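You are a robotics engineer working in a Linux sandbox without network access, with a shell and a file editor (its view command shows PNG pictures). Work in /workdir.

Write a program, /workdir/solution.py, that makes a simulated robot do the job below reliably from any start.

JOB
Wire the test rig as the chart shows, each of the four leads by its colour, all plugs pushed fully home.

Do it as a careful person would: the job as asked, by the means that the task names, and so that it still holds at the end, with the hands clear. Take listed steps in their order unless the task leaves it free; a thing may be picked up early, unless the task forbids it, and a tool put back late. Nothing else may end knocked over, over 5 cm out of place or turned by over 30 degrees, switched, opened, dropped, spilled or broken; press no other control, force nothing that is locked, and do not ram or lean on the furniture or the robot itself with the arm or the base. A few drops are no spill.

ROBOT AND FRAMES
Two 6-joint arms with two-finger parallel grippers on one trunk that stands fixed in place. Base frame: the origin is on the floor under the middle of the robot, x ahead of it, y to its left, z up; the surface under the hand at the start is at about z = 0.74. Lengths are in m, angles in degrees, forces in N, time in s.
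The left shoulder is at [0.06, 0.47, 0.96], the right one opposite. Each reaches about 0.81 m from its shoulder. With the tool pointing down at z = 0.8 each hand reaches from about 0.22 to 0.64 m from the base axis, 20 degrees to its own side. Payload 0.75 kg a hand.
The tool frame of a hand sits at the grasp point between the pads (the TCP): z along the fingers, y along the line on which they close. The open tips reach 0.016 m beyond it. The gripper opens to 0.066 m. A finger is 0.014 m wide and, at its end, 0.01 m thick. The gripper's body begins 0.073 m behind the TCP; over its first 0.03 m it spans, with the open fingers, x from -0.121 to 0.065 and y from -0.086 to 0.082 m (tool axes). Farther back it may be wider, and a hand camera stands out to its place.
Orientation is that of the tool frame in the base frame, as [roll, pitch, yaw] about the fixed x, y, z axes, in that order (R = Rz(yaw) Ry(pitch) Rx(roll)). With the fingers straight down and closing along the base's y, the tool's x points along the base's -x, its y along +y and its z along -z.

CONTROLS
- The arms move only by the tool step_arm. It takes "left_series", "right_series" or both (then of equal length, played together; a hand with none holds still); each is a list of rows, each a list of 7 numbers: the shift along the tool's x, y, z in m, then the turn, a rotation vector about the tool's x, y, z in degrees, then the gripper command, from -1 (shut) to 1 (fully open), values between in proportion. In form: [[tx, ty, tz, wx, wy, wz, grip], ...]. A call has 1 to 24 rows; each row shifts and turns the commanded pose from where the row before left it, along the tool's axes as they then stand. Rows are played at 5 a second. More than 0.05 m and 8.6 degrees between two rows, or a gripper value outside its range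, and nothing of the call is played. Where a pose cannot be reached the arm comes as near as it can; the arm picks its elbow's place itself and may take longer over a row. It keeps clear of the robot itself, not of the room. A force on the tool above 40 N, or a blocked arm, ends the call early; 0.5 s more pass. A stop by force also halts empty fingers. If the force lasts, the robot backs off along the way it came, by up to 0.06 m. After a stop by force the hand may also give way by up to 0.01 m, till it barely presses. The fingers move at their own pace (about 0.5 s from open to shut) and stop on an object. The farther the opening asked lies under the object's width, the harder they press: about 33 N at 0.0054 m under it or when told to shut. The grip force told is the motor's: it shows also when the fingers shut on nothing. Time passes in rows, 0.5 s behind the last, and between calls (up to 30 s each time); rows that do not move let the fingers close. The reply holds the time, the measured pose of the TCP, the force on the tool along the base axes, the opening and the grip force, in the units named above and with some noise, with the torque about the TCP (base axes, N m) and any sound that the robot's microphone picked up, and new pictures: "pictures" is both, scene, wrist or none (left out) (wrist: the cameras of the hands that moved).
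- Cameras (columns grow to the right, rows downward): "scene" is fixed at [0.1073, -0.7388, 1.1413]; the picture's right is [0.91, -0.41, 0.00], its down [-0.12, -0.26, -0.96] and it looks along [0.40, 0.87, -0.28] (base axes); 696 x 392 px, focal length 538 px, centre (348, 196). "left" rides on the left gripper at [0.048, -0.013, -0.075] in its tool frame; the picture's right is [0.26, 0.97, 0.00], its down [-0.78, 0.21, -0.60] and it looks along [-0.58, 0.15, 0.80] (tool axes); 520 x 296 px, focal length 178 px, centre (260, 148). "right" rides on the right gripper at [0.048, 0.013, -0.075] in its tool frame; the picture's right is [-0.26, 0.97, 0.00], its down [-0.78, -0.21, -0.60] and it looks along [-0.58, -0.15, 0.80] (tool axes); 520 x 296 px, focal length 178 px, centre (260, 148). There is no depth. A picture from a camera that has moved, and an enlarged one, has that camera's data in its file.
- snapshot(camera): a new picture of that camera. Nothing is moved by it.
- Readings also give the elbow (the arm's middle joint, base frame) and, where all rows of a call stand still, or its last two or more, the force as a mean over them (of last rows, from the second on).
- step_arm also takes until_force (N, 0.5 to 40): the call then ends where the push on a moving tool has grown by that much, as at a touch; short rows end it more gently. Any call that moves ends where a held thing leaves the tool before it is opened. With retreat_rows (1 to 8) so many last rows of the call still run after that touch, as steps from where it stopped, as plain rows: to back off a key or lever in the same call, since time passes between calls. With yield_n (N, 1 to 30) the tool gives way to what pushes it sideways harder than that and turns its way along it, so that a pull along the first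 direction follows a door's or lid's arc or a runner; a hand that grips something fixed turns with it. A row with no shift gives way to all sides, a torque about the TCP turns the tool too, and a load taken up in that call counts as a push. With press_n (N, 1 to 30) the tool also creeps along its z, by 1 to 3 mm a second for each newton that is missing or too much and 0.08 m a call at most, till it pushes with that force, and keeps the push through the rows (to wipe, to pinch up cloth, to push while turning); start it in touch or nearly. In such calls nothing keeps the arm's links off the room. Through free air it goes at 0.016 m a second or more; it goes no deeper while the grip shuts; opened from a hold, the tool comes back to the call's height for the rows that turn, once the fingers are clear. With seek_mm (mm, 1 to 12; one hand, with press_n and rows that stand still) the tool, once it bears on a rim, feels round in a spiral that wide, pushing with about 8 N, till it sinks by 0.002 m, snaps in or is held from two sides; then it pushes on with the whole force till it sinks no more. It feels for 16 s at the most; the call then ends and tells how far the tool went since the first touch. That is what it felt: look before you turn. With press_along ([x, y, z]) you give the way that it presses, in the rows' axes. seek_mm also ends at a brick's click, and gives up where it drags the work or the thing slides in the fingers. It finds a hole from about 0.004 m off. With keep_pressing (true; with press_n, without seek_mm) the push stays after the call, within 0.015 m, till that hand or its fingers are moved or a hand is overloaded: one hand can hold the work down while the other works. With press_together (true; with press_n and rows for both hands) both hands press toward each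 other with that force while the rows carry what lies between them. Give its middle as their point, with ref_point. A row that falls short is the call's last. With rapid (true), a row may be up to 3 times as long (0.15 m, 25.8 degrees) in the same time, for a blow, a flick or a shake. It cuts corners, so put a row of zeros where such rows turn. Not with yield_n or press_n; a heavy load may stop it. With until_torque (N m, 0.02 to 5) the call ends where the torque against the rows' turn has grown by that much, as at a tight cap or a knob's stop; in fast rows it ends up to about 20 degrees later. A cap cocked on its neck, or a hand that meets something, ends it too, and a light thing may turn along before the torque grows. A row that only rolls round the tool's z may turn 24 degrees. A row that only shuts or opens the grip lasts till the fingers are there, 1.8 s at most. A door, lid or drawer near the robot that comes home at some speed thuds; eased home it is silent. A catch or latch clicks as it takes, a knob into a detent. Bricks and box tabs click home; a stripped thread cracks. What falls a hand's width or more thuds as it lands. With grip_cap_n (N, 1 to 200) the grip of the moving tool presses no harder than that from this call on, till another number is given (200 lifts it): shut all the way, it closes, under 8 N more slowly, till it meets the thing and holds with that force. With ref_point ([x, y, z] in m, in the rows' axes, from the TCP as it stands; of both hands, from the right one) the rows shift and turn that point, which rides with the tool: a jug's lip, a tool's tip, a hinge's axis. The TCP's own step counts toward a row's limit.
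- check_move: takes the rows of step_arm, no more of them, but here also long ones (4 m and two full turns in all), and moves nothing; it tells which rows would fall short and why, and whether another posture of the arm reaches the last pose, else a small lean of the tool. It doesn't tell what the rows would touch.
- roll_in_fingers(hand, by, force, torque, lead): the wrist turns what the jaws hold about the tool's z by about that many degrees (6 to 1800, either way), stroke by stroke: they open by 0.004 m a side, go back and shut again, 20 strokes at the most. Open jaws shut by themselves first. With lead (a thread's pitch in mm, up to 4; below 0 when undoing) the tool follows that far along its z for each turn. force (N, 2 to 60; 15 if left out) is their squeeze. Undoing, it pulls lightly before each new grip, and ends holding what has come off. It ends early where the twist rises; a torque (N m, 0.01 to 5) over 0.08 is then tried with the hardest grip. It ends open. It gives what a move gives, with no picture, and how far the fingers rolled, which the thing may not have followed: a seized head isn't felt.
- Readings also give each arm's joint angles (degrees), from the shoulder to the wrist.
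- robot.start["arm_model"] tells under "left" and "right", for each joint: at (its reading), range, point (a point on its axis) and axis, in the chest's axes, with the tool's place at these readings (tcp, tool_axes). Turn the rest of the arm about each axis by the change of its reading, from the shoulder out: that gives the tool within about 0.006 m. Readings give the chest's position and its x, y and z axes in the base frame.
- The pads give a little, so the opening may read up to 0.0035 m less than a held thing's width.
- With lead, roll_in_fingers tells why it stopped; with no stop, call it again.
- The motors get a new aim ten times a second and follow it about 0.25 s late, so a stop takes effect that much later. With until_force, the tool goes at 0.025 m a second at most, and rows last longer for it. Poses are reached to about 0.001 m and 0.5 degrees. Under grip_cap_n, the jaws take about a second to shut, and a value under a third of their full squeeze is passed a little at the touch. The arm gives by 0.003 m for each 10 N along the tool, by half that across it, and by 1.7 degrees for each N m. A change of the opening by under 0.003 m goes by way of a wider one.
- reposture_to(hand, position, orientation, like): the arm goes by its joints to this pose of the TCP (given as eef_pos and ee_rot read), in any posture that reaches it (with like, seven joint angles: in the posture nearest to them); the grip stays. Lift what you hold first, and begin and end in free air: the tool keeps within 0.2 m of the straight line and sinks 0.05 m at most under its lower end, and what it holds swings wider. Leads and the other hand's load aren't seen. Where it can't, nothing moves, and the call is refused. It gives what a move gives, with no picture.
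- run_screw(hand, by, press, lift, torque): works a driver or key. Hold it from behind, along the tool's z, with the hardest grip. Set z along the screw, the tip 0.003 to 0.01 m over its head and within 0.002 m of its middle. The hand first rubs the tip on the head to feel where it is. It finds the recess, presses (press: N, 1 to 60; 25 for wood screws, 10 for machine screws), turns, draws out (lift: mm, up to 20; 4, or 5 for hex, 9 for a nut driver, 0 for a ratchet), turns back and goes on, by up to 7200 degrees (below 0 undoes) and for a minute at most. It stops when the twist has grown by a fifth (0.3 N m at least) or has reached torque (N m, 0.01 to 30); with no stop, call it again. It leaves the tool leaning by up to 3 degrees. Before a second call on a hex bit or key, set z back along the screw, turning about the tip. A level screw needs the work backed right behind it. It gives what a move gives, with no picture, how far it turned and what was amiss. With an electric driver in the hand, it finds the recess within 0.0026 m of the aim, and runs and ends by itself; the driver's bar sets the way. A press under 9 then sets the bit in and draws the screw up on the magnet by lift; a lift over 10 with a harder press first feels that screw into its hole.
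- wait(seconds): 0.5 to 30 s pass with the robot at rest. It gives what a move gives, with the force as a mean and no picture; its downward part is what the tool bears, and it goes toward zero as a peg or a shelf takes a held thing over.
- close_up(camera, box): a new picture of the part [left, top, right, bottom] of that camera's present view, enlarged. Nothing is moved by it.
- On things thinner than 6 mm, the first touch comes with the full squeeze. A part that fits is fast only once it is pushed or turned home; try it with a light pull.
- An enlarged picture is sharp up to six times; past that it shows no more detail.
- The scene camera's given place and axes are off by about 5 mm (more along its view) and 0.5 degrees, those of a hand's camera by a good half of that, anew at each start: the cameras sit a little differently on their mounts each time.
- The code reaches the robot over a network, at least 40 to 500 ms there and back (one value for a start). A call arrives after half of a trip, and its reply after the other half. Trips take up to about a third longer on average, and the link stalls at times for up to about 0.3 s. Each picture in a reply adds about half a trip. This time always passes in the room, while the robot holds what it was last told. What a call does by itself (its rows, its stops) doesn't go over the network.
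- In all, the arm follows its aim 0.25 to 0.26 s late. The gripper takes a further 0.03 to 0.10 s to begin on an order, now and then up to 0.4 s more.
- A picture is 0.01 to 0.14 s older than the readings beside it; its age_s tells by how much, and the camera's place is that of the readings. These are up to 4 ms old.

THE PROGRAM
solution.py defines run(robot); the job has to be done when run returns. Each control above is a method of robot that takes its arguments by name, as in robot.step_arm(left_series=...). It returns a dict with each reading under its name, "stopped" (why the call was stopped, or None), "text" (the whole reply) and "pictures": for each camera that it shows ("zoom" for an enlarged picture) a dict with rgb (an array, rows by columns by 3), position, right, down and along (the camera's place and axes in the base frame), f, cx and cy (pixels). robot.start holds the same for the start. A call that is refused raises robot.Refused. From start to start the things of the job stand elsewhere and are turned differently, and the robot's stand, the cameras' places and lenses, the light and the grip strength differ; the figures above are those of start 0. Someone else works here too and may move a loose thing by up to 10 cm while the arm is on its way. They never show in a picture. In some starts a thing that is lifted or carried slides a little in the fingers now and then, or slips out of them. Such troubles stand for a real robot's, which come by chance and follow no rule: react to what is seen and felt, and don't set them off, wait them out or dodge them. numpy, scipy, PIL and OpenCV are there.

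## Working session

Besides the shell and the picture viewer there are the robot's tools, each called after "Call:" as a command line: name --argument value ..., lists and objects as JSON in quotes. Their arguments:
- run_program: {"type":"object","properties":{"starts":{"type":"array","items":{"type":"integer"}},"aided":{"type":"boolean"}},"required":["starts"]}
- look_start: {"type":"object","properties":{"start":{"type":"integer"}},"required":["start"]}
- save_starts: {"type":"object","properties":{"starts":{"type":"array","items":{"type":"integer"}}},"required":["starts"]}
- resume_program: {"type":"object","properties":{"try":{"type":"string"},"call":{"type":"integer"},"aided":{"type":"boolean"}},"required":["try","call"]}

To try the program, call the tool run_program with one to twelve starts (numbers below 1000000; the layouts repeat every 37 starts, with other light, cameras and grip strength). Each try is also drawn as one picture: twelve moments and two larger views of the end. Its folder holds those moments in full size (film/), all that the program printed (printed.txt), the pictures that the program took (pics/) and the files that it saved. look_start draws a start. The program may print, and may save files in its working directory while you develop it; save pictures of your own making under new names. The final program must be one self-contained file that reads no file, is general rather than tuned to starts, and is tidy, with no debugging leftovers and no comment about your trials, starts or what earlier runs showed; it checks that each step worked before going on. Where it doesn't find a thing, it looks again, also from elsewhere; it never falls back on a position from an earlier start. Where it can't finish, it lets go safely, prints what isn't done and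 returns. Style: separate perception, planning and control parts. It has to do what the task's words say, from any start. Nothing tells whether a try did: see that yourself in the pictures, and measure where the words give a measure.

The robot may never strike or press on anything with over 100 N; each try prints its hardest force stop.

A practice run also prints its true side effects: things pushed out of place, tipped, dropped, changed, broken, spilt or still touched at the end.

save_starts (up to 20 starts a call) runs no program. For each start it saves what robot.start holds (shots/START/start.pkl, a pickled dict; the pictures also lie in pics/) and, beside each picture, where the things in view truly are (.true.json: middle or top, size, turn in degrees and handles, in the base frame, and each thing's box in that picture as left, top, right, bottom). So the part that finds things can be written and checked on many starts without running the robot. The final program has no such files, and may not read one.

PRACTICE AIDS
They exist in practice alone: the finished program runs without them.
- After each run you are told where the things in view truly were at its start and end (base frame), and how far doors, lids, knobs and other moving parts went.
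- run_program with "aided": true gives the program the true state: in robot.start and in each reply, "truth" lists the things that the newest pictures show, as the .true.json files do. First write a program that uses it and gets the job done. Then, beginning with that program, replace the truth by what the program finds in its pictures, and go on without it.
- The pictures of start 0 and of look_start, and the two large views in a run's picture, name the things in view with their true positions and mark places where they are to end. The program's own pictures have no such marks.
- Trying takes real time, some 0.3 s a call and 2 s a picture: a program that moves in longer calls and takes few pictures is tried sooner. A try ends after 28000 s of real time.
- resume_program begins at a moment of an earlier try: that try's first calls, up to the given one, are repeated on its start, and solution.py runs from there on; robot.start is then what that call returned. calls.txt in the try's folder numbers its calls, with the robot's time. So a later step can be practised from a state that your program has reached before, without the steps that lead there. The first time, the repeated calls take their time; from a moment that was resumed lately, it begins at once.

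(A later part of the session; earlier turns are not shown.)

View /workdir/view/g.png

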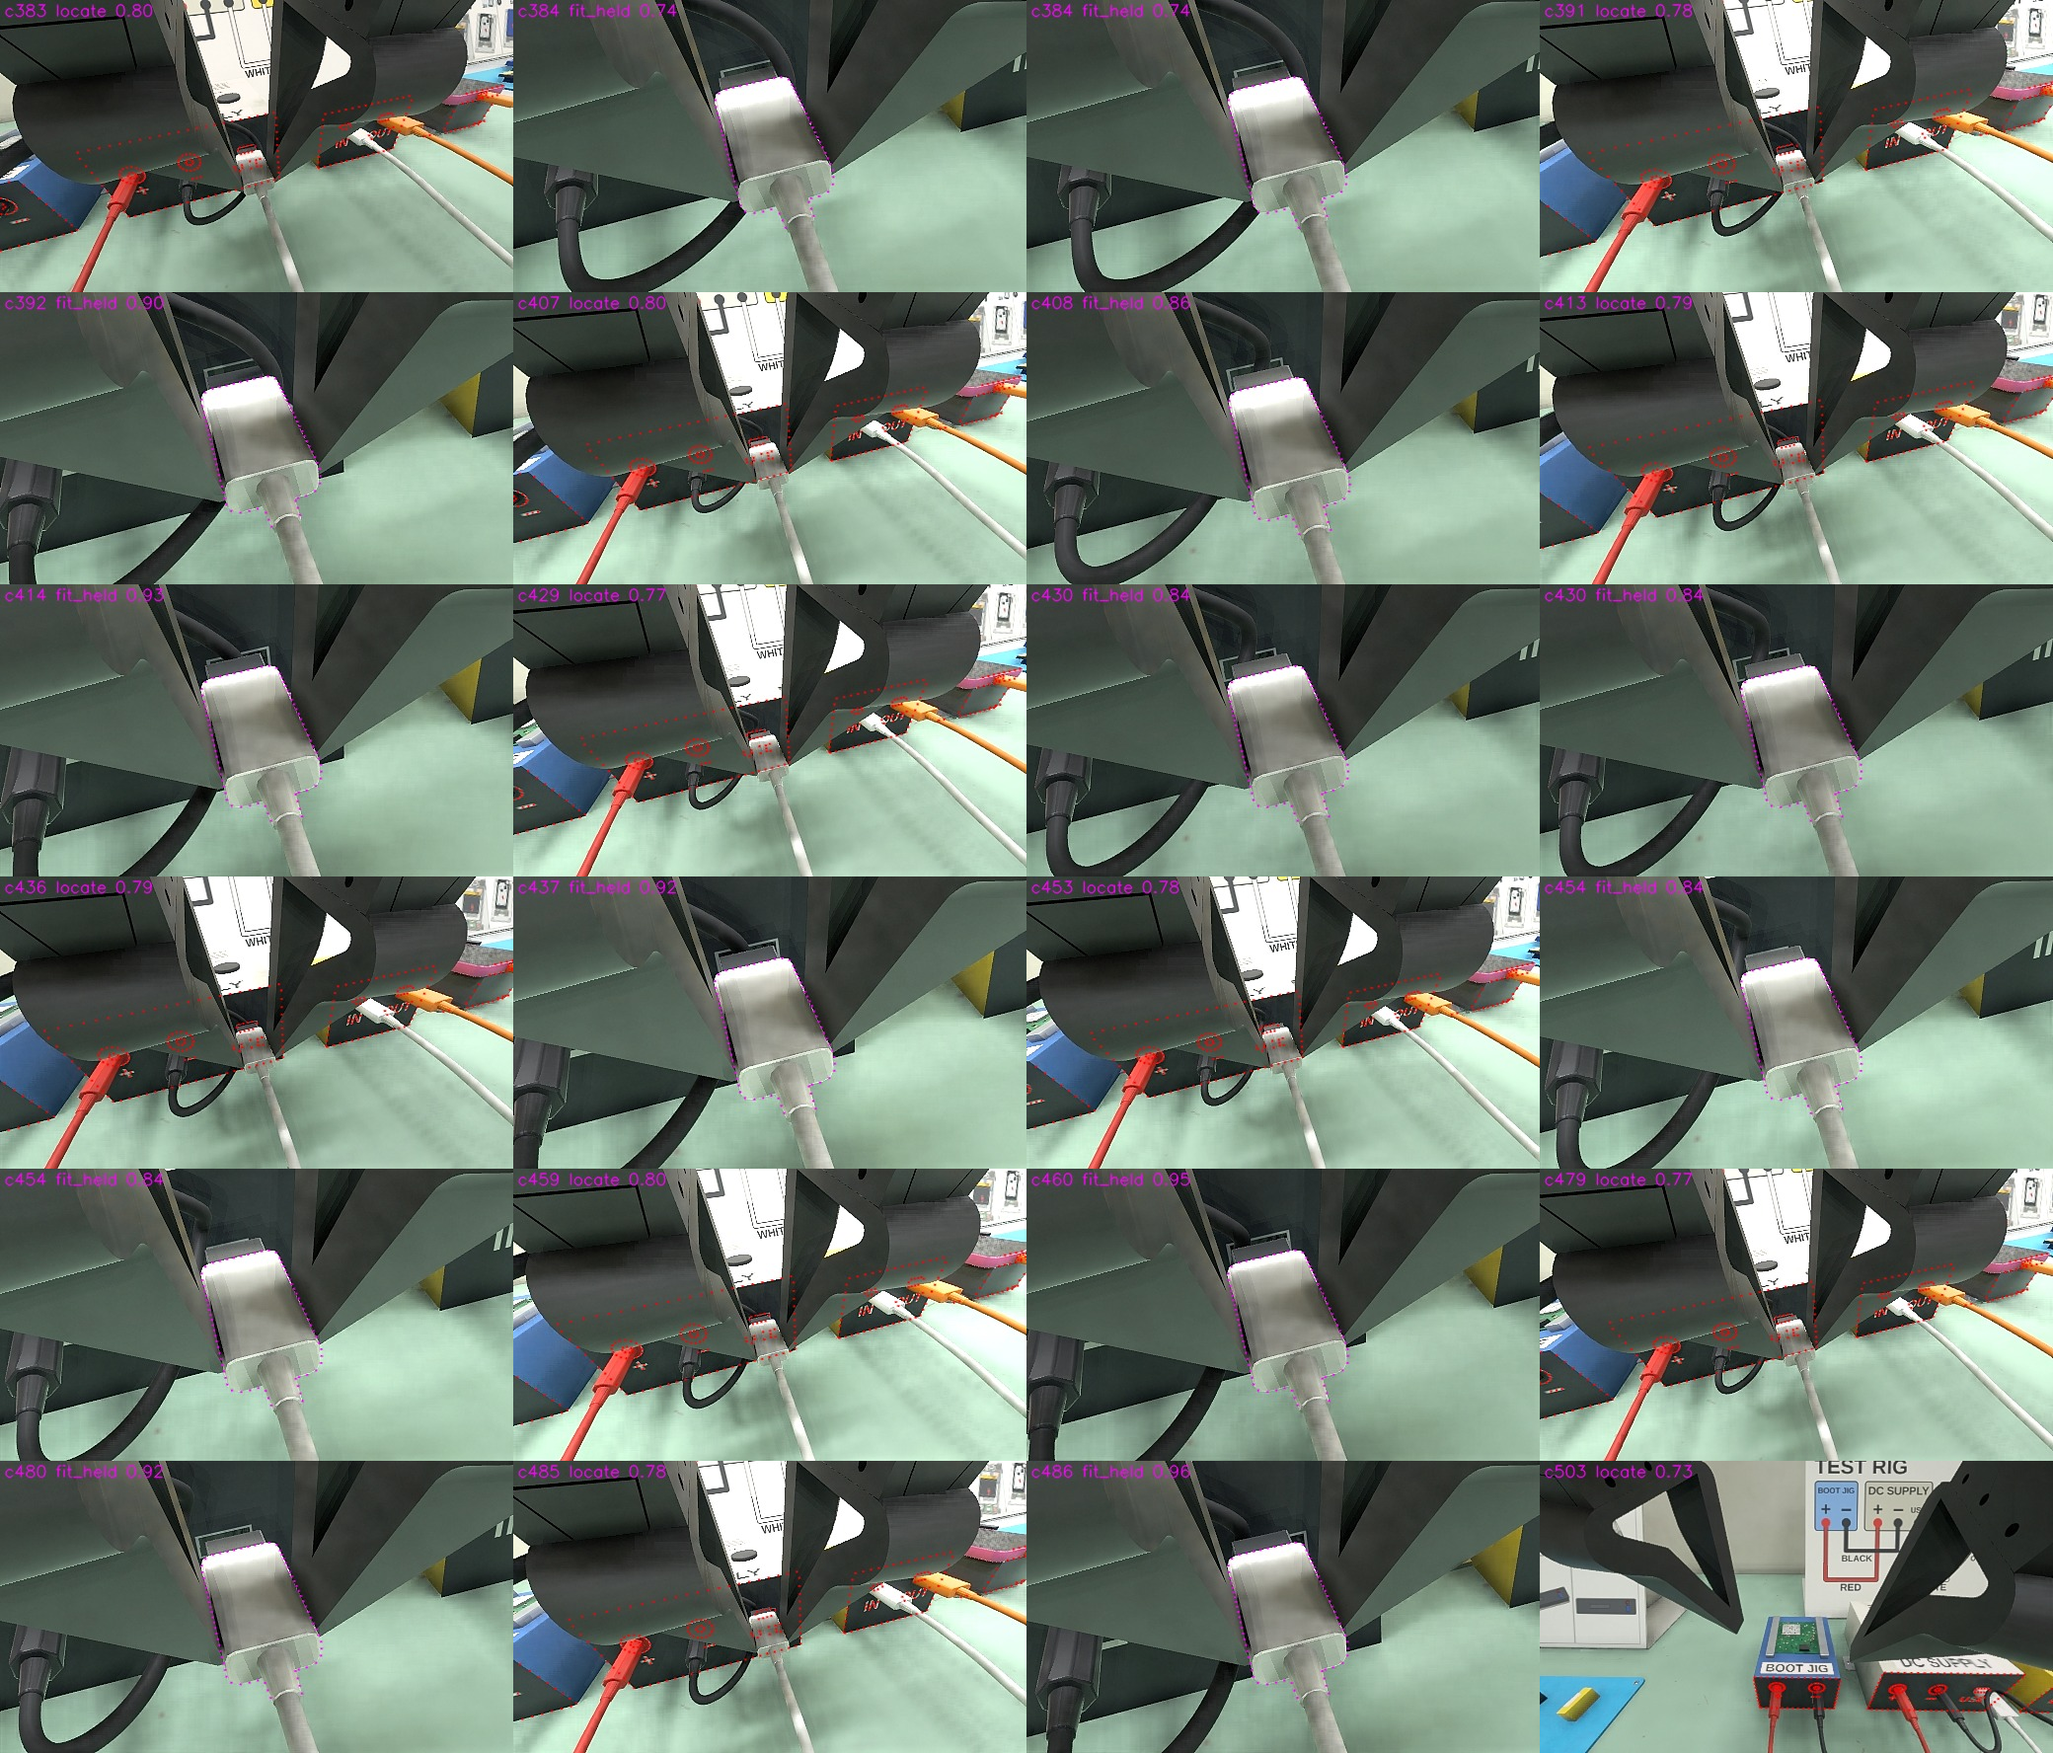

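```bash
cd /workdir; for s in 3 6 10 26; do grep -B4 '!! insert the left' runs/024_start$s/trace.txt | cut -c1-140 | grep -v '!!'; done; python dev/pk.py 024 | tail -22; python dev/pk.py 022 | tail -6; cat dev/pk.py
```

```text
c91    l 1 tcp(-120.8,2.4,19.4 y-22 p-15.0 r-0) lead [-2.6  0.2 -2.8] F [-2.2  2.2  1.5] o16.0 q-17/29  
c92    l 1 tcp(-121.3,2.6,18.4 y-22 p-14.7 r0) lead [-2.3 -0.  -1.9] F [-3.2  3.7  1.3] o8.7 q-17/30  
c92 > insert left DC SUPPLY -
c93    l 12 tip(-21.9,1.0,56.3 y-0 p0.6 r0) lead [0. 0. 0.] F [ 3.7 -4.  -2.2] o0.0 q-17/49 {'stopped': 'stopped in row 12 (left hand): the 
--
c249    l 1 tcp(-98.2,62.8,18.9 y-21 p-14.6 r-0) lead [-3.2  2.  -5.8] F [ 0.7 -0.3  2.7] o15.9 q-13/26  
c250    l 1 tcp(-97.8,62.6,19.0 y-21 p-14.7 r-0) lead [-3.6  2.1 -5.8] F [ 0.2 -0.2  5.9] o8.6 q-13/26  
c250 > insert left BOOT JIG -
c251    l 12 tip(-21.2,122.1,51.8 y-0 p0.8 r-0) lead [0. 0. 0.] F [ 0.2  0.2 -1.9] o0.0 q-15/37 {'stopped': 'stopped in row 12 (left hand): 
c112    l 1 tcp(-80.6,-145.5,18.8 y-38 p-35.1 r-0) lead [-4.8  2.2 -8.7] F [-2.6  5.1  0.6] o20.1 q-30/22  
c113    l 1 tcp(-80.3,-145.6,18.4 y-38 p-35.1 r-0) lead [-5.1  2.4 -8.3] F [-0.6  3.4  2.2] o11.2 q-30/22  
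c113 > insert left METER IN
c114    l 14 tip(-43.6,-146.5,59.9 y-19 p0.7 r0) lead [0. 0. 0.] F [ 2.2 -5.7 -0.8] o0.0 q-35/42 {'stopped': 'stopped in row 11 (left hand):
--
c340    l 1 tcp(-81.0,99.9,19.4 y-14 p-15.0 r0) lead [-0.6  4.5 -6.1] F [-1.8  1.4  1.1] o16.1 q-15/26  
c341    l 1 tcp(-80.3,101.2,19.4 y-14 p-15.0 r0) lead [-1.3  3.2 -6.2] F [-2.5  2.1  2.6] o8.4 q-15/27  
c341 > insert left DC SUPPLY +
c342    l 12 tip(-32.9,61.7,59.2 y-5 p1.2 r0) lead [0. 0. 0.] F [ 4.1 -4.9 -1.8] o0.2 q-15/44 {'stopped': 'stopped in row 10 (left hand): th
c197    l 1 tcp(-115.5,-119.0,18.4 y-10 p-25.3 r-0) lead [-4.   1.6 -6.7] F [-1.6  2.7  3.2] o23.9 q-35/34  
c198    l 1 tcp(-115.0,-119.7,18.5 y-10 p-25.6 r-0) lead [-4.4  2.3 -6.8] F [-1.9  4.7  4. ] o14.8 q-35/34  
c198 > insert left DC SUPPLY USB
c199    l 14 tip(-49.7,-77.9,70.6 y-4 p-0.3 r-0) lead [0. 0. 0.] F [-3.5  3.5  0.4] o0.1 q-30/39 {'stopped': 'stopped in row 11 (left hand):
c115    l 1 tcp(-132.8,93.9,19.2 y3 p-25.1 r0) lead [-1.7  2.  -6.5] F [-0.2  2.1  2.2] o16.6 q-42/37  
c116    l 1 tcp(-132.7,93.9,19.3 y3 p-25.2 r0) lead [-1.9  2.  -6.6] F [-0.2  0.7  5.1] o8.6 q-42/37  
c116 > insert left DC SUPPLY +
c117    l 14 tip(-32.2,49.2,56.7 y-0 p0.9 r1) lead [0. 0. 0.] F [ 4.  -6.5 -4.1] o0.0 q-30/50 {'stopped': 'stopped in row 14 (left hand): th
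1 rb+1/+0.4/F2/o8.3/n3 rb+1/+0.3/F2/o8.3/n3 bb+2/-0.1/F5/o8.3/n4 on+0/+0.0/F1/o11.3/n3 wn+0/+1.1/F2/o11.1/n3 ow+1/+1.0/F2/o14.8/n3 bb+1/+2.6/F-4/o8.4/n0 wc+1/+2.0/F2/o1.9/n12 ww+0/+0.3/F3/o14.7/n4
10 rb+0/+0.2/F6/o8.3/n4 bb+1/+1.5/F2/o8.4/n3 bb+1/+0.4/F1/o8.2/n3 rb+0/-0.1/F11/o8.3/n6 ww+0/+0.8/F4/o14.8/n2 ww+1/+0.7/F2/o14.7/n3 wn+1/+0.4/F1/o11.0/n2 ow+1/+0.1/F7/o14.9/n5 on-0/+3.1/F-0/o11.1/n0
13 rb+2/+0.4/F2/o8.7/n4 rb+0/+0.3/F7/o8.4/n4 ww+0/+0.4/F1/o14.7/n3 wn+2/+1.0/F3/o11.3/n4 bb-1/+3.6/F-1/o8.7/n0 bb+0/+1.5/F3/o8.8/n3 ww-1/+0.9/F-0/o15.2/n0 ow+1/-0.2/F4/o14.9/n3 on+1/+1.1/F3/o11.3/n3
14 on+1/+1.7/F-0/o11.1/n2 bb+4/+3.1/F-0/o8.4/n0 ww+2/+2.1/F0/o14.8/n4 wn+3/+1.0/F2/o11.4/n4 ow+1/+1.8/F1/o14.9/n1 bb+3/+2.0/F0/o8.4/n1 rb+4/+0.7/F3/o8.4/n3 rb+2/+0.6/F1/o8.4/n4 bb+2/-0.3/F5/o8.7/n4
15 on-0/+1.2/F2/o11.4/n2 bb+1/+2.0/F-0/o8.3/n0 bb+0/+3.4/F-0/o8.7/n0 rb+1/+1.2/F1/o8.4/n5 rb+1/+0.0/F4/o8.5/n3 ww-0/+3.0/F-0/o15.0/n0 wc+0/+1.9/F2/o2.0/n10 ow+7/-0.4/F3/o14.8/n3 wn+0/+0.0/F4/o11.7/n4
20 on+1/+0.5/F4/o11.4/n3 wn+1/-0.3/F8/o10.9/n3 bb+2/+0.5/F4/o8.4/n7 rb+1/+1.4/F2/o8.6/n5 ww+1/+0.3/F2/o15.1/n5 ow+2/+0.9/F2/o14.9/n3 bb+1/+2.1/F-0/o8.2/n0 rb+0/+0.2/F5/o8.7/n4 bb+1/+0.5/F1/o8.4/n4
23 on-1/+0.3/F1/o11.2/n3 rb+3/+1.1/F5/o8.4/n2 rb+2/+1.6/F1/o8.3/n2 bb+2/+1.2/F3/o8.4/n3 bb+2/-0.3/F0/o8.6/n4 ww+1/+1.5/F2/o15.0/n3 wn+0/+0.4/F4/o11.4/n4 ow-0/+0.2/F2/o14.7/n4
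25 on+0/+0.9/F6/o11.1/n3 ow+1/+1.9/F0/o15.2/n2 wn+0/+2.9/F-1/o11.2/n0 ww+2/+0.3/F0/o14.8/n0 rb+2/+1.5/F2/o8.6/n3 bb+1/+0.5/F6/o8.6/n5 bb+2/+1.2/F2/o8.6/n3 rb+1/+0.5/F2/o8.4/n4 bb+1/-0.3/F4/o8.2/n3
26 on+1/+0.9/F5/o11.5/n3 bb+0/+4.0/F-1/o8.7/n0 rb+1/+1.0/F5/o8.6/n6 rb+1/-0.4/F5/o8.5/n4 bb+0/-0.1/F6/o8.5/n4 rb+1/+1.4/F1/o8.4/n6 ow+2/+1.2/F2/o14.9/n4 wn+2/+1.2/F2/o11.2/n2 ww+2/+0.8/F2/o15.0/n3 rb+0/+1.0/F2/o8.7/n3
3 on+2/+1.5/F3/o11.4/n4 bb+2/-0.5/F1/o8.7/n5 wn+1/+1.4/F4/o11.2/n2 ow+1/-0.6/F4/o15.2/n4 ww+1/+1.7/F2/o15.1/n3 bb+0/+1.7/F6/o8.6/n3 rb+1/+0.3/F3/o8.3/n3 rb+1/+0.3/F5/o8.4/n3 bb+0/+1.0/F2/o8.8/n4 bb+0/+1.9/F1/o8.6/n3
5 on-0/+2.0/F-0/o11.3/n4 rb+1/+0.3/F6/o8.5/n3 bb+2/+0.1/F2/o8.3/n3 bb+2/+1.4/F1/o8.5/n3 rb+0/+0.2/F8/o8.4/n4 ww+1/+1.3/F0/o14.6/n1 wn+1/+1.7/F1/o10.9/n3 ow+1/+0.5/F2/o14.5/n3
6 on+1/+0.9/F2/o11.6/n2 rb+1/-0.6/F9/o8.3/n3 wn+0/+1.0/F2/o11.2/n3 wn+2/+1.8/F0/o10.9/n0 ow+2/+0.4/F2/o14.7/n3 bb+1/+1.6/F0/o8.3/n4 bb+0/+0.9/F2/o8.3/n4 ww+0/+1.6/F0/o15.0/n4 rb+1/+0.8/F3/o8.4/n4 bb+1/+0.3/F5/o8.7/n3 rb+0/+0.3/F0/o8.6/n3
21 ow+2/+1.1/F-0/o14.6/n2 wn+2/+1.1/F3/o11.4/n5 on+1/+0.2/F3/o11.2/n4 bb+4/+1.0/F4/o8.7/n2 ow+2/+0.4/F3/o15.1/n3 ww+1/+0.4/F2/o14.9/n3 bb+1/+1.0/F3/o8.4/n4 rb+1/+0.0/F4/o8.3/n5 rb+1/+0.7/F2/o8.3/n2
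24 on+6/+0.0/F3/o11.1/n5 rb+2/+0.6/F5/o8.3/n3 bb+2/+0.9/F2/o8.4/n4 rb+1/+0.0/F8/o8.4/n4 bb+1/+1.4/F0/o8.2/n5 ww+0/+0.8/F3/o14.8/n4 wn+1/+0.8/F-0/o11.2/n2 ow+2/-0.1/F6/o14.7/n3
32 rb+3/-0.3/F10/o8.7/n3 rb+2/+0.8/F1/o8.6/n2 bb+2/-0.1/F7/o8.4/n4 bb+1/+0.8/F5/o8.6/n3 ww+1/-0.4/F3/o15.0/n3 wn-0/+2.3/F3/o11.3/n2 ow+2/-0.7/F6/o14.9/n5 on+1/+1.0/F4/o11.0/n4 ow-0/+1.4/F0/o15.1/n3 on+1/+1.6/F-1/o12.2/n4
4 rb+2/+0.5/F3/o8.8/n2 rb+1/+0.5/F7/o8.8/n4 bb+2/+1.4/F1/o8.6/n3 bb+1/+1.8/F2/o8.9/n2 ww+1/+1.1/F1/o15.1/n3 wn-0/+0.1/F0/o11.3/n3 ow+1/+0.3/F1/o15.1/n3 on+1/+0.8/F4/o11.2/n4
7 on-1/-0.7/F2/o11.2/n3 bb+2/+0.6/F4/o8.8/n4 bb+1/+2.1/F3/o8.3/n2 rb+1/+0.9/F5/o8.4/n3 rb-0/+1.2/F4/o8.3/n3 ow+1/+0.4/F2/o15.0/n9
9 wn-0/+0.2/F6/o11.5/n4 rb+1/+0.6/F4/o8.6/n4 bb+2/+1.3/F0/o8.6/n3 bb+2/+0.5/F2/o8.4/n4 rb+1/+0.8/F2/o8.7/n3 ow-1/+0.3/F3/o15.1/n3 on-1/+0.2/F6/o11.5/n4 ww-1/+1.0/F-0/o15.1/n2 ww+4/-0.3/F8/o15.1/n6
"""per pick: touch height vs plan, closing height vs touch, force and opening after closing, held pose"""
import sys,glob,re
for d in sorted(glob.glob(f'/workdir/runs/{sys.argv[1]}*')):
    L=open(d+'/trace.txt').read().split('\n'); out=[]
    for i,l in enumerate(L):
        if '> pick' in l:
            j=i+1; lows=[]
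            while j<len(L) and not re.search(r'> (insert|lay_down|let_go|push_home)|!!',L[j]):
                if '> lower' in L[j]: lows.append(j)
                j+=1
            if len(lows)<2: continue
            z=lambda s:float(re.search(r'\((.*?) ',s).group(1).split(',')[2])
            Fz=lambda s:float(re.search(r'F \[(.*?)\]',s).group(1).split()[2])
            plan=z(L[lows[0]])+3; touch=z(L[lows[1]])-1
            out.append(f"{l.split()[4][:2]}{touch-plan:+.0f}/{z(L[j-1])-touch:+.1f}/F{Fz(L[j-1]):.0f}/o{re.search(r' o(\S+)',L[j-1]).group(1)}/n{j-lows[1]-2}")
    print(d.split('t')[-1],*out)
```

```bash
cd /workdir; cp -r dev/src dev/src_024; wc -l dev/src/*.py; cat dev/src/o_hand.py
```

```text
   89 dev/src/a_geometry.py
  160 dev/src/b_models.py
  145 dev/src/c_fit.py
   89 dev/src/d_silhouette.py
  209 dev/src/e_plugs.py
  117 dev/src/k_kinematics.py
  190 dev/src/l_plan.py
  146 dev/src/m_arm.py
   82 dev/src/n_eye.py
  194 dev/src/o_hand.py
  195 dev/src/z_job.py
 1616 total
# ======================================================================================
# Control: what a hand does with a plug
# ======================================================================================

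class Hand:
    DOWN = np.array([0.0, 0.0, -1.0])
    # Where to aim, beside and above a socket's middle, in one try after another.
    AIMS = np.array([(0, 0), (0, 0), (0, 1), (0, -1), (1, 0), (-1, 0)]) * MM
    PUSHES = (16, 19, 21, 23, 23, 16)

    def __init__(self, robot, side):
        self.side, self.parked = side, False
        self.arm = Arm(robot, side)
        self.eye = Eye(self.arm)
        self.held, self.grip = None, None

    def go(self, target):
        """Move the empty hand there, over the devices and the leads."""
        self.parked, here = False, self.arm.pose
        ways = [raised(pose, TRAVEL_Z - pose[2, 3]) for pose in (here, target) if pose[2, 3] < TRAVEL_Z]
        self.arm.travel(*ways, target, step=0.035)
        self.arm.settle()

    def park(self):
        if not self.parked:
            place = frame((0.33, 0.42 if self.side == "left" else -0.42, 1.0), tool_axes(0, 0))
            self.go(inverse(self.arm.calibration.rig) @ place)
            self.parked = True

    def look_from(self, pose):
        self.rise()
        self.arm.ask_opening(FULL_OPENING)
        self.go(pose)
        return self.eye.look()

    def rise(self):
        if self.arm.pose[2, 3] < TRAVEL_Z - 0.02:
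            self.arm.travel(raised(self.arm.pose, TRAVEL_Z - self.arm.pose[2, 3]), step=0.02)

    def hover(self, plug, grip):
        """Go over a plug and look at the rig from there."""
        self.arm.ask_opening(SHAPES[plug.kind].width * MM + 0.02)
        self.go(hover_over(plug, grip))
        self.eye.look()

    def pick(self, plug, grip, on_mat=True):
        """Lower the fingers round a plug and shut them; on the mat, just above where they have felt it."""
        arm, width = self.arm, SHAPES[plug.kind].width * MM
        left, right = side_gaps(plug)
        target = levelled(plug.pose) @ moved(grip, (0, (left - right) / 2, 0))
        arm.ask_opening(width + left + right)
        arm.travel(raised(target, 0.02), step=0.012)
        if on_mat:
            self.lower(raised(target, -0.003))
            target = raised(target, arm.pose[2, 3] - target[2, 3] + 0.001)
            if target[2, 3] - (plug.pose @ grip)[2, 3] > 0.008:
                raise Trouble("the fingers came down on something")
            arm.travel(raised(target, 0.006), step=0.006)
        self.lower(target)
        pose = inverse(arm.pose) @ plug.pose
        pose[1, 3] = 0
        arm.set_opening(0)
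        self.check_grip(plug.kind)
        self.held, self.grip, arm.sounds = plug._replace(pose=pose), grip, ""

    def lower(self, target):
        """Creep down to a pose or until something bears the hand."""
        arm, tip = self.arm, frame((0, 0, 0.013))
        bearing, before = np.clip(arm.force[2], 2.5, 5) + 3.5, np.inf
        for _ in range(20):
            miss = arm.miss(target, tip)
            height, aside = -miss[2], np.linalg.norm(miss[:2])
            if height < 0.0006 or arm.force[2] > bearing:
                return
            step = 0.8 * miss
            stride = 0.001 if aside > 0.002 and 0.01 < height < 0.017 else 0.004 if height > 0.01 else 0.0025
            step[2] = -min(stride, height + 0.0001)
            arm.correct(step, line_weights(self.DOWN, 2, 0.6, 1.2), tip, 0.2 if height < before - 0.0002 else 0.05)
            before = height

    def check_grip(self, kind):
        if not -0.0036 < self.arm.opening - SHAPES[kind].width * MM < 0.0015:
            raise Trouble("the plug is not in the fingers")

    def look_at_held(self, name):
        """Locate the rig and the plug in the fingers, and make sure that it can still be pushed home."""
        self.check_grip(self.held.kind)
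        if not self.eye.look([carry(self.held.pose, np.concatenate(PLUG_SOLIDS[self.held.kind]))]):
            raise Trouble("the rig does not show")
        pose = self.eye.held_pose(self.held)
        if pose is None:
            raise Trouble("the plug does not show in the fingers")
        self.held = self.held._replace(pose=pose)
        home = self.holding_at(socket_pose(name))
        if self.arm.margin(home) < -5 * DEG or not hand_is_clear(self.arm, home, self.arm.opening, DEVICE_SOLIDS, MM):
            raise Trouble("the plug has slid too far in the fingers")

    def holding_at(self, pose):
        """The tool pose that puts the held plug at `pose`."""
        return pose @ inverse(self.held.pose)

    def carry_to(self, target):
        ways = [moved(pose, (min(CARRY_X - pose[0, 3], 0), 0, CARRY_Z - pose[2, 3])) for pose in (self.arm.pose, target)]
        self.arm.travel(*ways, target, step=0.015)

    def approach(self, name, depth):
        """Where the held plug's tip is to be, from a socket's mouth, at each depth.

        The way follows the camera's line of sight, along which the pictures tell least.
        """
        tool = self.holding_at(socket_pose(name))
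        sight = tool[:3, :3] @ (self.held.pose @ tip_of(self.held.kind) - self.eye.mount)[:3, 3]
        slope = np.maximum(sight[1:] / sight[0], -0.85)
        return np.r_[depth, slope * (depth if depth < 0 else depth / 2)]

    def glide(self, name, aim, goal):
        """Steer the held plug's tip toward a socket until it is `goal` deep or meets something.

        Once the tip may touch, the steering to the sides is limited, lest it lever the plug out again.
        """
        arm, tip, drag, steered = self.arm, self.held.pose @ tip_of(self.held.kind), 6.0, np.zeros(3)
        mouth = self.holding_at(moved(before_socket(name, 0), (0, *aim)))
        way = unit(self.approach(name, -1)) * -1
        for _ in range(25):
            miss = arm.miss(mouth, tip)
            depth = -miss[0]
            if depth < -0.003:
                drag = np.clip(-arm.force[0], drag, 11)
            if depth > goal or -arm.force[0] > drag + 7:
                return
            aside = miss[:3] + self.approach(name, depth)
            aside -= way * (aside @ way)
            if depth > -0.001:
                aside *= np.linalg.norm(steered + aside) < 0.005
                steered += aside
            stride = 0.004 if depth < -0.011 else 0.0007 if np.abs(aside).max() > 0.0008 and depth > -0.004 else 0.0016
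            ahead = self.approach(name, depth + stride) - self.approach(name, depth)
            arm.correct(np.r_[0.8 * aside + ahead, 0.8 * miss[3:]], line_weights(way, 1.5, 0.3, 0.7), tip)

    def push_home(self, name, snapped=False):
        """Push the plug into a socket. True if it has snapped in and goes no deeper."""
        arm, home, done = self.arm, self.holding_at(socket_pose(name)), False
        miss = arm.miss(home, self.held.pose)
        for newtons in self.PUSHES:
            arm.press(self.PUSHES[0] if snapped else newtons)
            before, miss = miss, arm.miss(home, self.held.pose)
            snapped, at_rest = snapped or "snap" in arm.sounds, before[0] - miss[0] < 0.001
            done = snapped and at_rest and miss[0] < 0.005
            entered = snapped or miss[0] < 0.6 * SHAPES[self.held.kind].nose * MM
            astray = np.abs(miss[1:3]).max() > (0.006 if entered else 0.004) or arm.reply["stopped"]
            if done or at_rest and not entered or astray and not snapped:
                break
        arm.ease_off()
        return done

    def insert(self, name):
        for count, aim in enumerate(self.AIMS):
            start = self.holding_at(moved(before_socket(name, 0), self.approach(name, -STANDOFF)))
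            if count:
                self.arm.travel(start, step=0.008)
            else:
                self.carry_to(start)
            self.arm.sounds = ""
            for goal in (-0.006, 0.0025):
                self.look_at_held(name)
                self.glide(name, aim, goal)
            if self.push_home(name):
                return
            self.draw_back(name)
        raise Trouble("the plug does not go in")

    def draw_back(self, name):
        depth = -self.arm.miss(self.holding_at(before_socket(name, 0)), self.held.pose)[0]
        self.arm.travel(moved(self.arm.pose, (-max(depth, 0) - 0.012, 0, 0)), step=0.006)

    def lay_down(self, pose):
        self.carry_to(raised(pose @ self.grip, 0.02))
        self.lower(raised(pose @ self.grip, 0.003))
        self.held = None

    def drag(self, pose):
        """Pull the held piece of cable to a place, low over the mat."""
        self.held = None
        self.arm.travel(raised(self.arm.pose, 0.012), raised(pose @ self.grip, 0.012), step=0.008)
        self.lower(raised(pose @ self.grip, 0.003))

    def let_go(self):
        """Open the fingers a little and lift them clear."""
        arm = self.arm
        if arm.force[2] > 6:
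            arm.travel(raised(arm.pose, 0.003))
        arm.set_opening(max(arm.opening, 0.009) + 0.01)
        self.held = None
        arm.travel(moved(arm.pose, (-0.005, 0, 0.03)), moved(arm.pose, (-0.01, 0, TRAVEL_Z - arm.pose[2, 3])), step=0.012)
```

```bash
cd /workdir; cat dev/src/z_job.py dev/src/l_plan.py
```

```text
# ======================================================================================
# The job
# ======================================================================================

class Job:
    """Keeps track of the plugs and works through the chart."""

    FIRST_VIEWS = [(-0.11, 0.16), (-0.11, -0.04), (-0.11, -0.23)]
    MORE_VIEWS = [(x, y) for x in (-0.06, -0.18) for y in (0.3, 0.17, 0.04, -0.09, -0.22, -0.35)]
    TRIES = 10
    ROUNDS = 5
    PLAY = 0.001

    def __init__(self, robot):
        self.robot, self.rig, self.hands = robot, None, [Hand(robot, side) for side in HANDS]
        self.sightings, self.missed, self.plugged, self.home, self.cleared = [], [], [], [], []
        self.failures, self.reaches, self.reseated = Counter(), Counter(), Counter()

    @property
    def empty(self):
        return [name for name in SOCKETS if name not in self.plugged]

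    @property
    def wanted(self):
        return [name for name in self.empty if self.failures[name] < self.TRIES]

    @property
    def seen(self):
        return likeliest(self.sightings, self.empty)

    def use(self, hand):
        for other in self.hands:
            if other is not hand:
                other.park()
        return hand

    def look_down(self, x, y, height):
        """Bring a hand's camera over a place."""
        view = plan_view(self.hands, x, y, height)
        self.use(view.hand).look_from(view.pose)
        return view.hand.eye

    def locate_rig(self):
        reply = self.robot.start
        for _ in range(4):
            self.rig = find_rig(Picture(reply["pictures"]["scene"]))
            if self.rig is not None:
                break
            self.use(None)
            reply = self.robot.snapshot(camera="scene")
        else:
            raise Trouble("the test rig does not show")
        for hand in self.hands:
            hand.arm.calibration.rig = self.rig

    def survey(self, x, y):
        """Look at the mat round a place and bring the list of loose plugs up to date."""
        eye = self.look_down(x, y, 0.2)
        picture = eye.close((x - 0.01, y, 0), 2)
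        found = eye.loose_plugs(picture, self.empty, self.plugged)
        self.sightings = ([plug for plug in self.sightings if not in_view(picture, eye.pose, plug)]
                          + [plug for plug in found if sum(alike(plug, other) for other in self.missed) < 2])

    def next_move(self):
        """What to do next; looks all over the mat while no plug is known."""
        for place in [None] + self.MORE_VIEWS:
            if place:
                self.attempt(None, self.survey, *place)
            move = choose_move(self.seen, self.wanted, self.plugged, self.failures, self.cleared)
            if move:
                return move
        return None

    def plan(self, hands, plug, name, aside):
        """A grasp that takes a plug to its socket, or else to a better place, by its cable if need be."""
        others = [other for other in self.seen if other.colour != plug.colour or apart(other, plug) > 0.008]
        snagged = self.reaches[name] % 3 == 0
        grasp = (snagged and plan_drag(hands, plug, name, others, self.plugged)
                 or not aside and plan_connection(hands, plug, name, self.plugged)
                 or plan_relay(hands, self.hands, plug, name, others, self.plugged)
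                 or plan_drag(hands, plug, name, others, self.plugged))
        if not grasp:
            raise Trouble("no hand reaches the plug")
        return grasp

    def look_closer(self, eye, plug):
        """The plug as it shows from just above."""
        names = [name for name in CHART[plug.colour] if name in self.empty]
        found = eye.loose_plugs(eye.close(spine(plug)[3], 3), names, self.plugged, plug)
        if not found or found[0].kind != plug.kind:
            self.missed.append(plug)
            raise Trouble("the plug is not where it was seen")
        return found[0]

    def connect(self, plug, name, aside):
        self.cleared += [name] * aside
        self.reaches[name] += 1
        grasp = self.plan(self.hands, plug, name, aside)
        hand = self.use(grasp.hand)
        hand.hover(grasp.handle, grasp.grip)
        if grasp.handle is plug:
            grasp = self.plan([hand], self.look_closer(hand.eye, plug), name, aside)
        try:
            hand.pick(grasp.handle, grasp.grip)
            self.reaches[name] = 0
            if grasp.place is None:
                hand.insert(name)
                self.plugged.append(name)
            else:
                (hand.drag if grasp.handle.kind == "cable" else hand.lay_down)(grasp.place)
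                self.failures[name] += 0.5
        finally:
            self.free(hand, name)

    def free(self, hand, name):
        """Leave the hand empty and clear; a plug that is not in its socket goes back on the mat."""
        try:
            if hand.held and name not in self.plugged and hand.arm.opening > 0.002:
                hand.draw_back(name)
                plug = hand.held._replace(pose=hand.arm.pose @ hand.held.pose)
                others = [other for other in self.seen if other.colour != plug.colour]
                places = resting_places(plug, name, others, socket_pose(name)[1, 3])
                hand.lay_down(max(places[:10], key=lambda place: hand.arm.margin(place.pose @ hand.grip) > 0).pose)
        finally:
            hand.let_go()

    def attempt(self, name, step, *arguments):
        try:
            step(*arguments)
        except Trouble as trouble:
            self.failures[name] += 1
            print(f"{name or 'Looking round'}: {trouble}")

    def connect_all(self):
        while self.wanted:
            move = self.next_move()
            if move is None:
                break
            plug, name, _ = move
            twins = [other for other in self.seen if other.colour == plug.colour and other is not plug]
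            self.attempt(name, self.connect, *move)
            if self.wanted:
                x, y, _ = spine(twins[0] if twins and name in self.plugged else plug)[6]
                self.sightings = [other for other in self.sightings if other.colour != plug.colour]
                self.attempt(None, self.survey, np.clip(x, -0.14, -0.09), y)

    def reseat(self, name, out):
        """Take hold of a plug that may stand out of its socket, and push it home."""
        plug = Plug(COLOUR_OF[name], SOCKETS[name].kind, moved(socket_pose(name), (-out, 0, 0)))
        self.plugged.remove(name)
        grasp = plan_grasp(self.hands, plug, [socket_pose(name)], obstacles(self.plugged))
        if grasp is None:
            raise Trouble("no hand reaches the plug")
        hand = self.use(grasp.hand)
        hand.hover(plug._replace(pose=raised(plug.pose, -0.025)), grasp.grip)
        try:
            hand.pick(plug, grasp.grip, on_mat=False)
            self.plugged.append(name)
            self.reseated[name] += 1
            hand.push_home(name, snapped=out < 0.003)
        finally:
            hand.let_go()

    def inspect(self):
        """Look at every socket, and push in each plug that is not seen to be home."""
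        gaps = {}
        for device, (y, *_) in DEVICES.items():
            names = [name for name, socket in SOCKETS.items() if socket.device == device]
            gaps.update(self.look_down(0.045, y * MM, 0.15).gaps(names))
        self.plugged = [name for name, out in gaps.items() if out is not None or name in self.plugged]
        self.home = [name for name in self.plugged if self.reseated[name] >= (1 if gaps[name] is None else 2)
                     or gaps[name] is not None and gaps[name] < self.PLAY]
        for name in [name for name in self.plugged if name not in self.home]:
            self.attempt(name, self.reseat, name, gaps[name] or 0.0)

    def work(self):
        self.locate_rig()
        for place in self.FIRST_VIEWS:
            self.attempt(None, self.survey, *place)
        for _ in range(self.ROUNDS):
            self.connect_all()
            self.attempt(None, self.inspect)
            if not self.wanted and self.home == self.plugged:
                break


def run(robot):
    job = Job(robot)
    try:
        job.work()
        job.use(None)
    except Trouble as trouble:
        print(f"Stopped: {trouble}")
    missing = [name for name in SOCKETS if name not in job.home]
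    print("Not done: " + ", ".join(missing) if missing else "All eight plugs are home.")
# ======================================================================================
# Planning: grasps, and the order of the plugs
# ======================================================================================

GRIP_BACK = 0.019
STANDOFF = 0.018
CARRY_X, CARRY_Z = -0.055, 0.084
TRAVEL_Z = 0.105
ROBOT_DECK = np.array([(-0.3, -0.6, 0), (0.19, 0.6, 0.835)])
GRIPPER_BODY = grid(np.linspace(-0.121, 0.065, 10), np.linspace(-0.086, 0.086, 9), [-0.103, -0.073])

# `handle` is the plug or the piece of cable that is gripped and `grip` the tool's pose in its
# frame. With a `place` it is laid down there, and not taken to a socket.
Grasp = namedtuple("Grasp", "ease hand handle grip place", defaults=(None,))
View = namedtuple("View", "ease hand pose")


def tip_of(kind):
    return frame((SHAPES[kind].nose * MM, 0, 0))


def levelled(pose):
    return flat(*pose[:3, 3], heading(pose))


def raised(pose, height):
    return moved(pose, (0, 0, height))


def grip_on(kind, lean, back):
    """The tool in a plug's frame, with the fingertips level with the plug's underside."""
    height = 7 * abs(np.sin(lean)) + 16 * np.cos(lean) - SHAPES[kind].height / 2
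    return frame((-GRIP_BACK - back, 0, height * MM), tool_axes(0, lean))


def side_gaps(plug):
    """How far the open fingers are to stand from a plug's left and right side."""
    return np.clip(np.array(plug.room) - 0.011, 0.0025, 0.008 if plug.kind == "cable" else 0.004)


def hover_over(plug, grip):
    return levelled(plug.pose) @ moved(grip, (-0.012, 0, 0.07))


def before_socket(name, distance):
    """A plug's pose with its tip this far in front of a socket."""
    return socket_pose(name) @ frame((-distance, 0, 0)) @ inverse(tip_of(SOCKETS[name].kind))


def plan_view(hands, x, y, height):
    """A hand, and a tool pose well within its reach from which its camera sees what lies round a place."""
    views = []
    for hand, back in product(hands, np.arange(0, 0.1, 0.01)):
        level = turn((0, -20 * DEG, 0)) @ tool_axes((-14 if hand.side == "left" else 14) * DEG, 0)
        pose = frame((x - height / 2 - back, y, height), level)
        views.append(View(min(hand.arm.margin(pose), 11 * DEG) - 2 * back - 2 * DEG * hand.parked, hand, pose))
    return max(views, key=lambda view: view.ease)


def in_box(points, corners, margin):
    return ((points > corners.min(0) - margin) & (points < corners.max(0) + margin)).all(1).any()


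def hand_is_clear(arm, pose, opening, solids, margin):
    """Whether a hand at this pose keeps off these solids, the bench and the robot's own deck."""
    shares = np.linspace(0, 1, 7)[:, None, None, None]
    fingers = carry(pose, np.concatenate([(shares * corners[:, None] + (1 - shares) * corners).reshape(-1, 3)
                                          for corners in finger_solids(opening, [FINGER[0], FINGERTIP])]))
    body = carry(pose, GRIPPER_BODY)
    return not (any(in_box(fingers, solid, margin) or in_box(body, solid, 0.008) for solid in solids)
                or body[:, 2].min() < 0.015 or in_box(carry(arm.calibration.rig, body), ROBOT_DECK, 0.005))


def plan_grasp(hands, plug, goals, solids, leans=range(5, 46, 5), backs=(0, 0.004)):
    """The best way to take a plug from where it lies through the poses `goals`, or None."""
    start, width, options = levelled(plug.pose), SHAPES[plug.kind].width * MM, []
    for hand in hands:
        for lean, back in grid(np.array(leans) * DEG, backs):
            grip = grip_on(plug.kind, lean, back)
            poses = [hover_over(plug, grip)] + [raised(start @ grip, height) for height in (0.045, 0.03, 0.015, 0)]
            poses += [goal @ grip for goal in goals]
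            margin = min(hand.arm.margin(pose) for pose in poses)
            if margin > 0:
                ease = min(margin, 12 * DEG) - 0.15 * abs(lean - 25 * DEG) - 1.5 * DEG * hand.parked
                options.append((Grasp(ease - 30 * back, hand, plug, grip), poses))
    for grasp, poses in sorted(options, key=lambda option: -option[0].ease):
        openings = [width + 0.02] + [width + 2 * side_gaps(plug).max()] * 4 + [width] * len(goals)
        if all(hand_is_clear(grasp.hand.arm, *state, solids, 0.003) for state in zip(poses, openings)):
            return grasp
    return None


def plan_connection(hands, plug, name, plugged):
    goals = [socket_pose(name), raised(before_socket(name, STANDOFF + 0.01), 0.02)]
    return plan_grasp(hands, plug, goals, obstacles(plugged))


def overhang(plug, name, far_y=None):
    """How much the lead from a socket would hang in the way of the fingers at a loose plug, from 0 to 1.

    The lead comes straight out, sinks to the mat and bends toward `far_y`.
    """
    x, y, _ = carry(plug.pose, (-GRIP_BACK, 0, 0))
    near_y = socket_pose(name)[1, 3]
    bent_y = near_y if far_y is None else near_y + (far_y - near_y) * ramp(x, -0.05, -0.25)
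    aside = max(y - max(near_y, bent_y), min(near_y, bent_y) - y)
    return (0.3 + 0.7 * ramp(x, -0.17, -0.11)) * ramp(aside, 0.038, 0.022)


def resting_places(plug, name, others, near_y):
    """The plug lying at places in front of the devices, the best for the way to its socket first."""
    def crowding(place):
        return (sum(overhang(place, other) for other in SOCKETS if other != name)
                + sum(ramp(apart(place, other, 0.1), 0.035, 0.02) + ramp(apart(other, place, 0.1), 0.035, 0.02)
                      for other in others)
                + 4 * abs(place.pose - socket_pose(name))[1, 3] + 2 * abs(place.pose - plug.pose)[1, 3]
                + abs(heading(place.pose)) + 2 * abs(place.pose[0, 3] + 0.06))

    ys = near_y + np.arange(-0.08, 0.081, 0.01)
    return sorted((plug._replace(pose=laid(x, y, yaw, plug.kind))
                   for x, y, yaw in grid([-0.04, -0.07, -0.11], ys, np.array([0, -20, 20]) * DEG)), key=crowding)


def plan_relay(takers, hands, plug, name, others, plugged):
    """A grasp for one of `takers` that lays a plug where one of `hands` can take it to its socket; or None."""
    def grasp_through(*goals):
        return plan_grasp(takers, plug, goals, obstacles(plugged), range(-15, 46, 10), (0, 0.004, 0.009))

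    for place in resting_places(plug, name, others, socket_pose(name)[1, 3])[:60] if grasp_through() else []:
        onward = plan_connection(hands, place, name, plugged)
        if onward and onward.ease > 0:
            grasp = grasp_through(place.pose, raised(place.pose, 0.04))
            if grasp:
                return grasp._replace(place=place.pose)
    return None


def plan_drag(hands, plug, name, others, plugged):
    """A grasp on a plug's cable that pulls the plug into the open; or None."""
    def awkwardness(piece):
        return (4 * ramp(min(piece.room), 0.018, 0.004) + 2 * sum(overhang(piece, other) for other in plugged)
                + 20 * abs(apart(piece, plug) - 0.015))

    places = [place for place in resting_places(plug, name, others, plug.pose[1, 3])
              if place.pose[0, 3] < -0.06 and np.linalg.norm((place.pose - plug.pose)[:2, 3]) > 0.04]
    for piece in sorted(plug.cable, key=awkwardness)[:12]:
        for place in places[:8]:
            goal = place.pose @ inverse(levelled(plug.pose)) @ piece.pose
            grasp = plan_grasp(hands, piece, [goal, raised(goal, 0.04)], obstacles(plugged), range(-5, 36, 10), [0])
            if grasp:
                return grasp._replace(place=goal)
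    return None


def pairings(seen, wanted):
    """Each loose plug with the sockets that it may go to; twin plugs keep their order from left to right."""
    pairs = []
    for plug in seen:
        names = [name for name in wanted if (COLOUR_OF[name], SOCKETS[name].kind) == plug[:2]]
        twins = [other for other in seen if other is not plug and other[:2] == plug[:2]]
        if twins and len(names) == 2:
            names = [names[int(plug.pose[1, 3] < twins[0].pose[1, 3])]]
        pairs += [(plug, name) for name in names]
    return pairs


def choose_move(seen, wanted, plugged, failures, cleared):
    """The plug and socket to deal with next, and whether the plug is only to be laid out of the way.

    Plugs with room and leads that lie on top go first, and no socket is filled while a plug lies under it.
    """
    def covered(plug, name):
        return [(overhang(other, name, spine(plug, 0.1)[0, 1]), other, goal) for other, goal in pairs if other is not plug]

    def cost(pair):
        plug, name = pair
        return (6 * ramp(min(plug.room), 0.013, 0.004) + 8 * (1 - plug.score) + 3 * failures[name]
                + 8 * sum(cover[0] for cover in covered(plug, name)) + 5 * (plug.colour in pinned)
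                + 2 * sum(overhang(plug, other) for other in plugged)
                + 4 * abs(plug.pose - socket_pose(name))[1, 3] + 3 * socket_pose(name)[1, 3])

    pairs = pairings(seen, wanted)
    pinned = {plug.colour for plug, other in product(seen, seen) if other.colour in plug.under}
    if not pairs:
        return None
    plug, name = min(pairs, key=cost)
    for _, other, goal in covered(plug, name):
        if overhang(other, name) > 0.6 and goal not in cleared:
            return other, goal, True
    return plug, name, False
```

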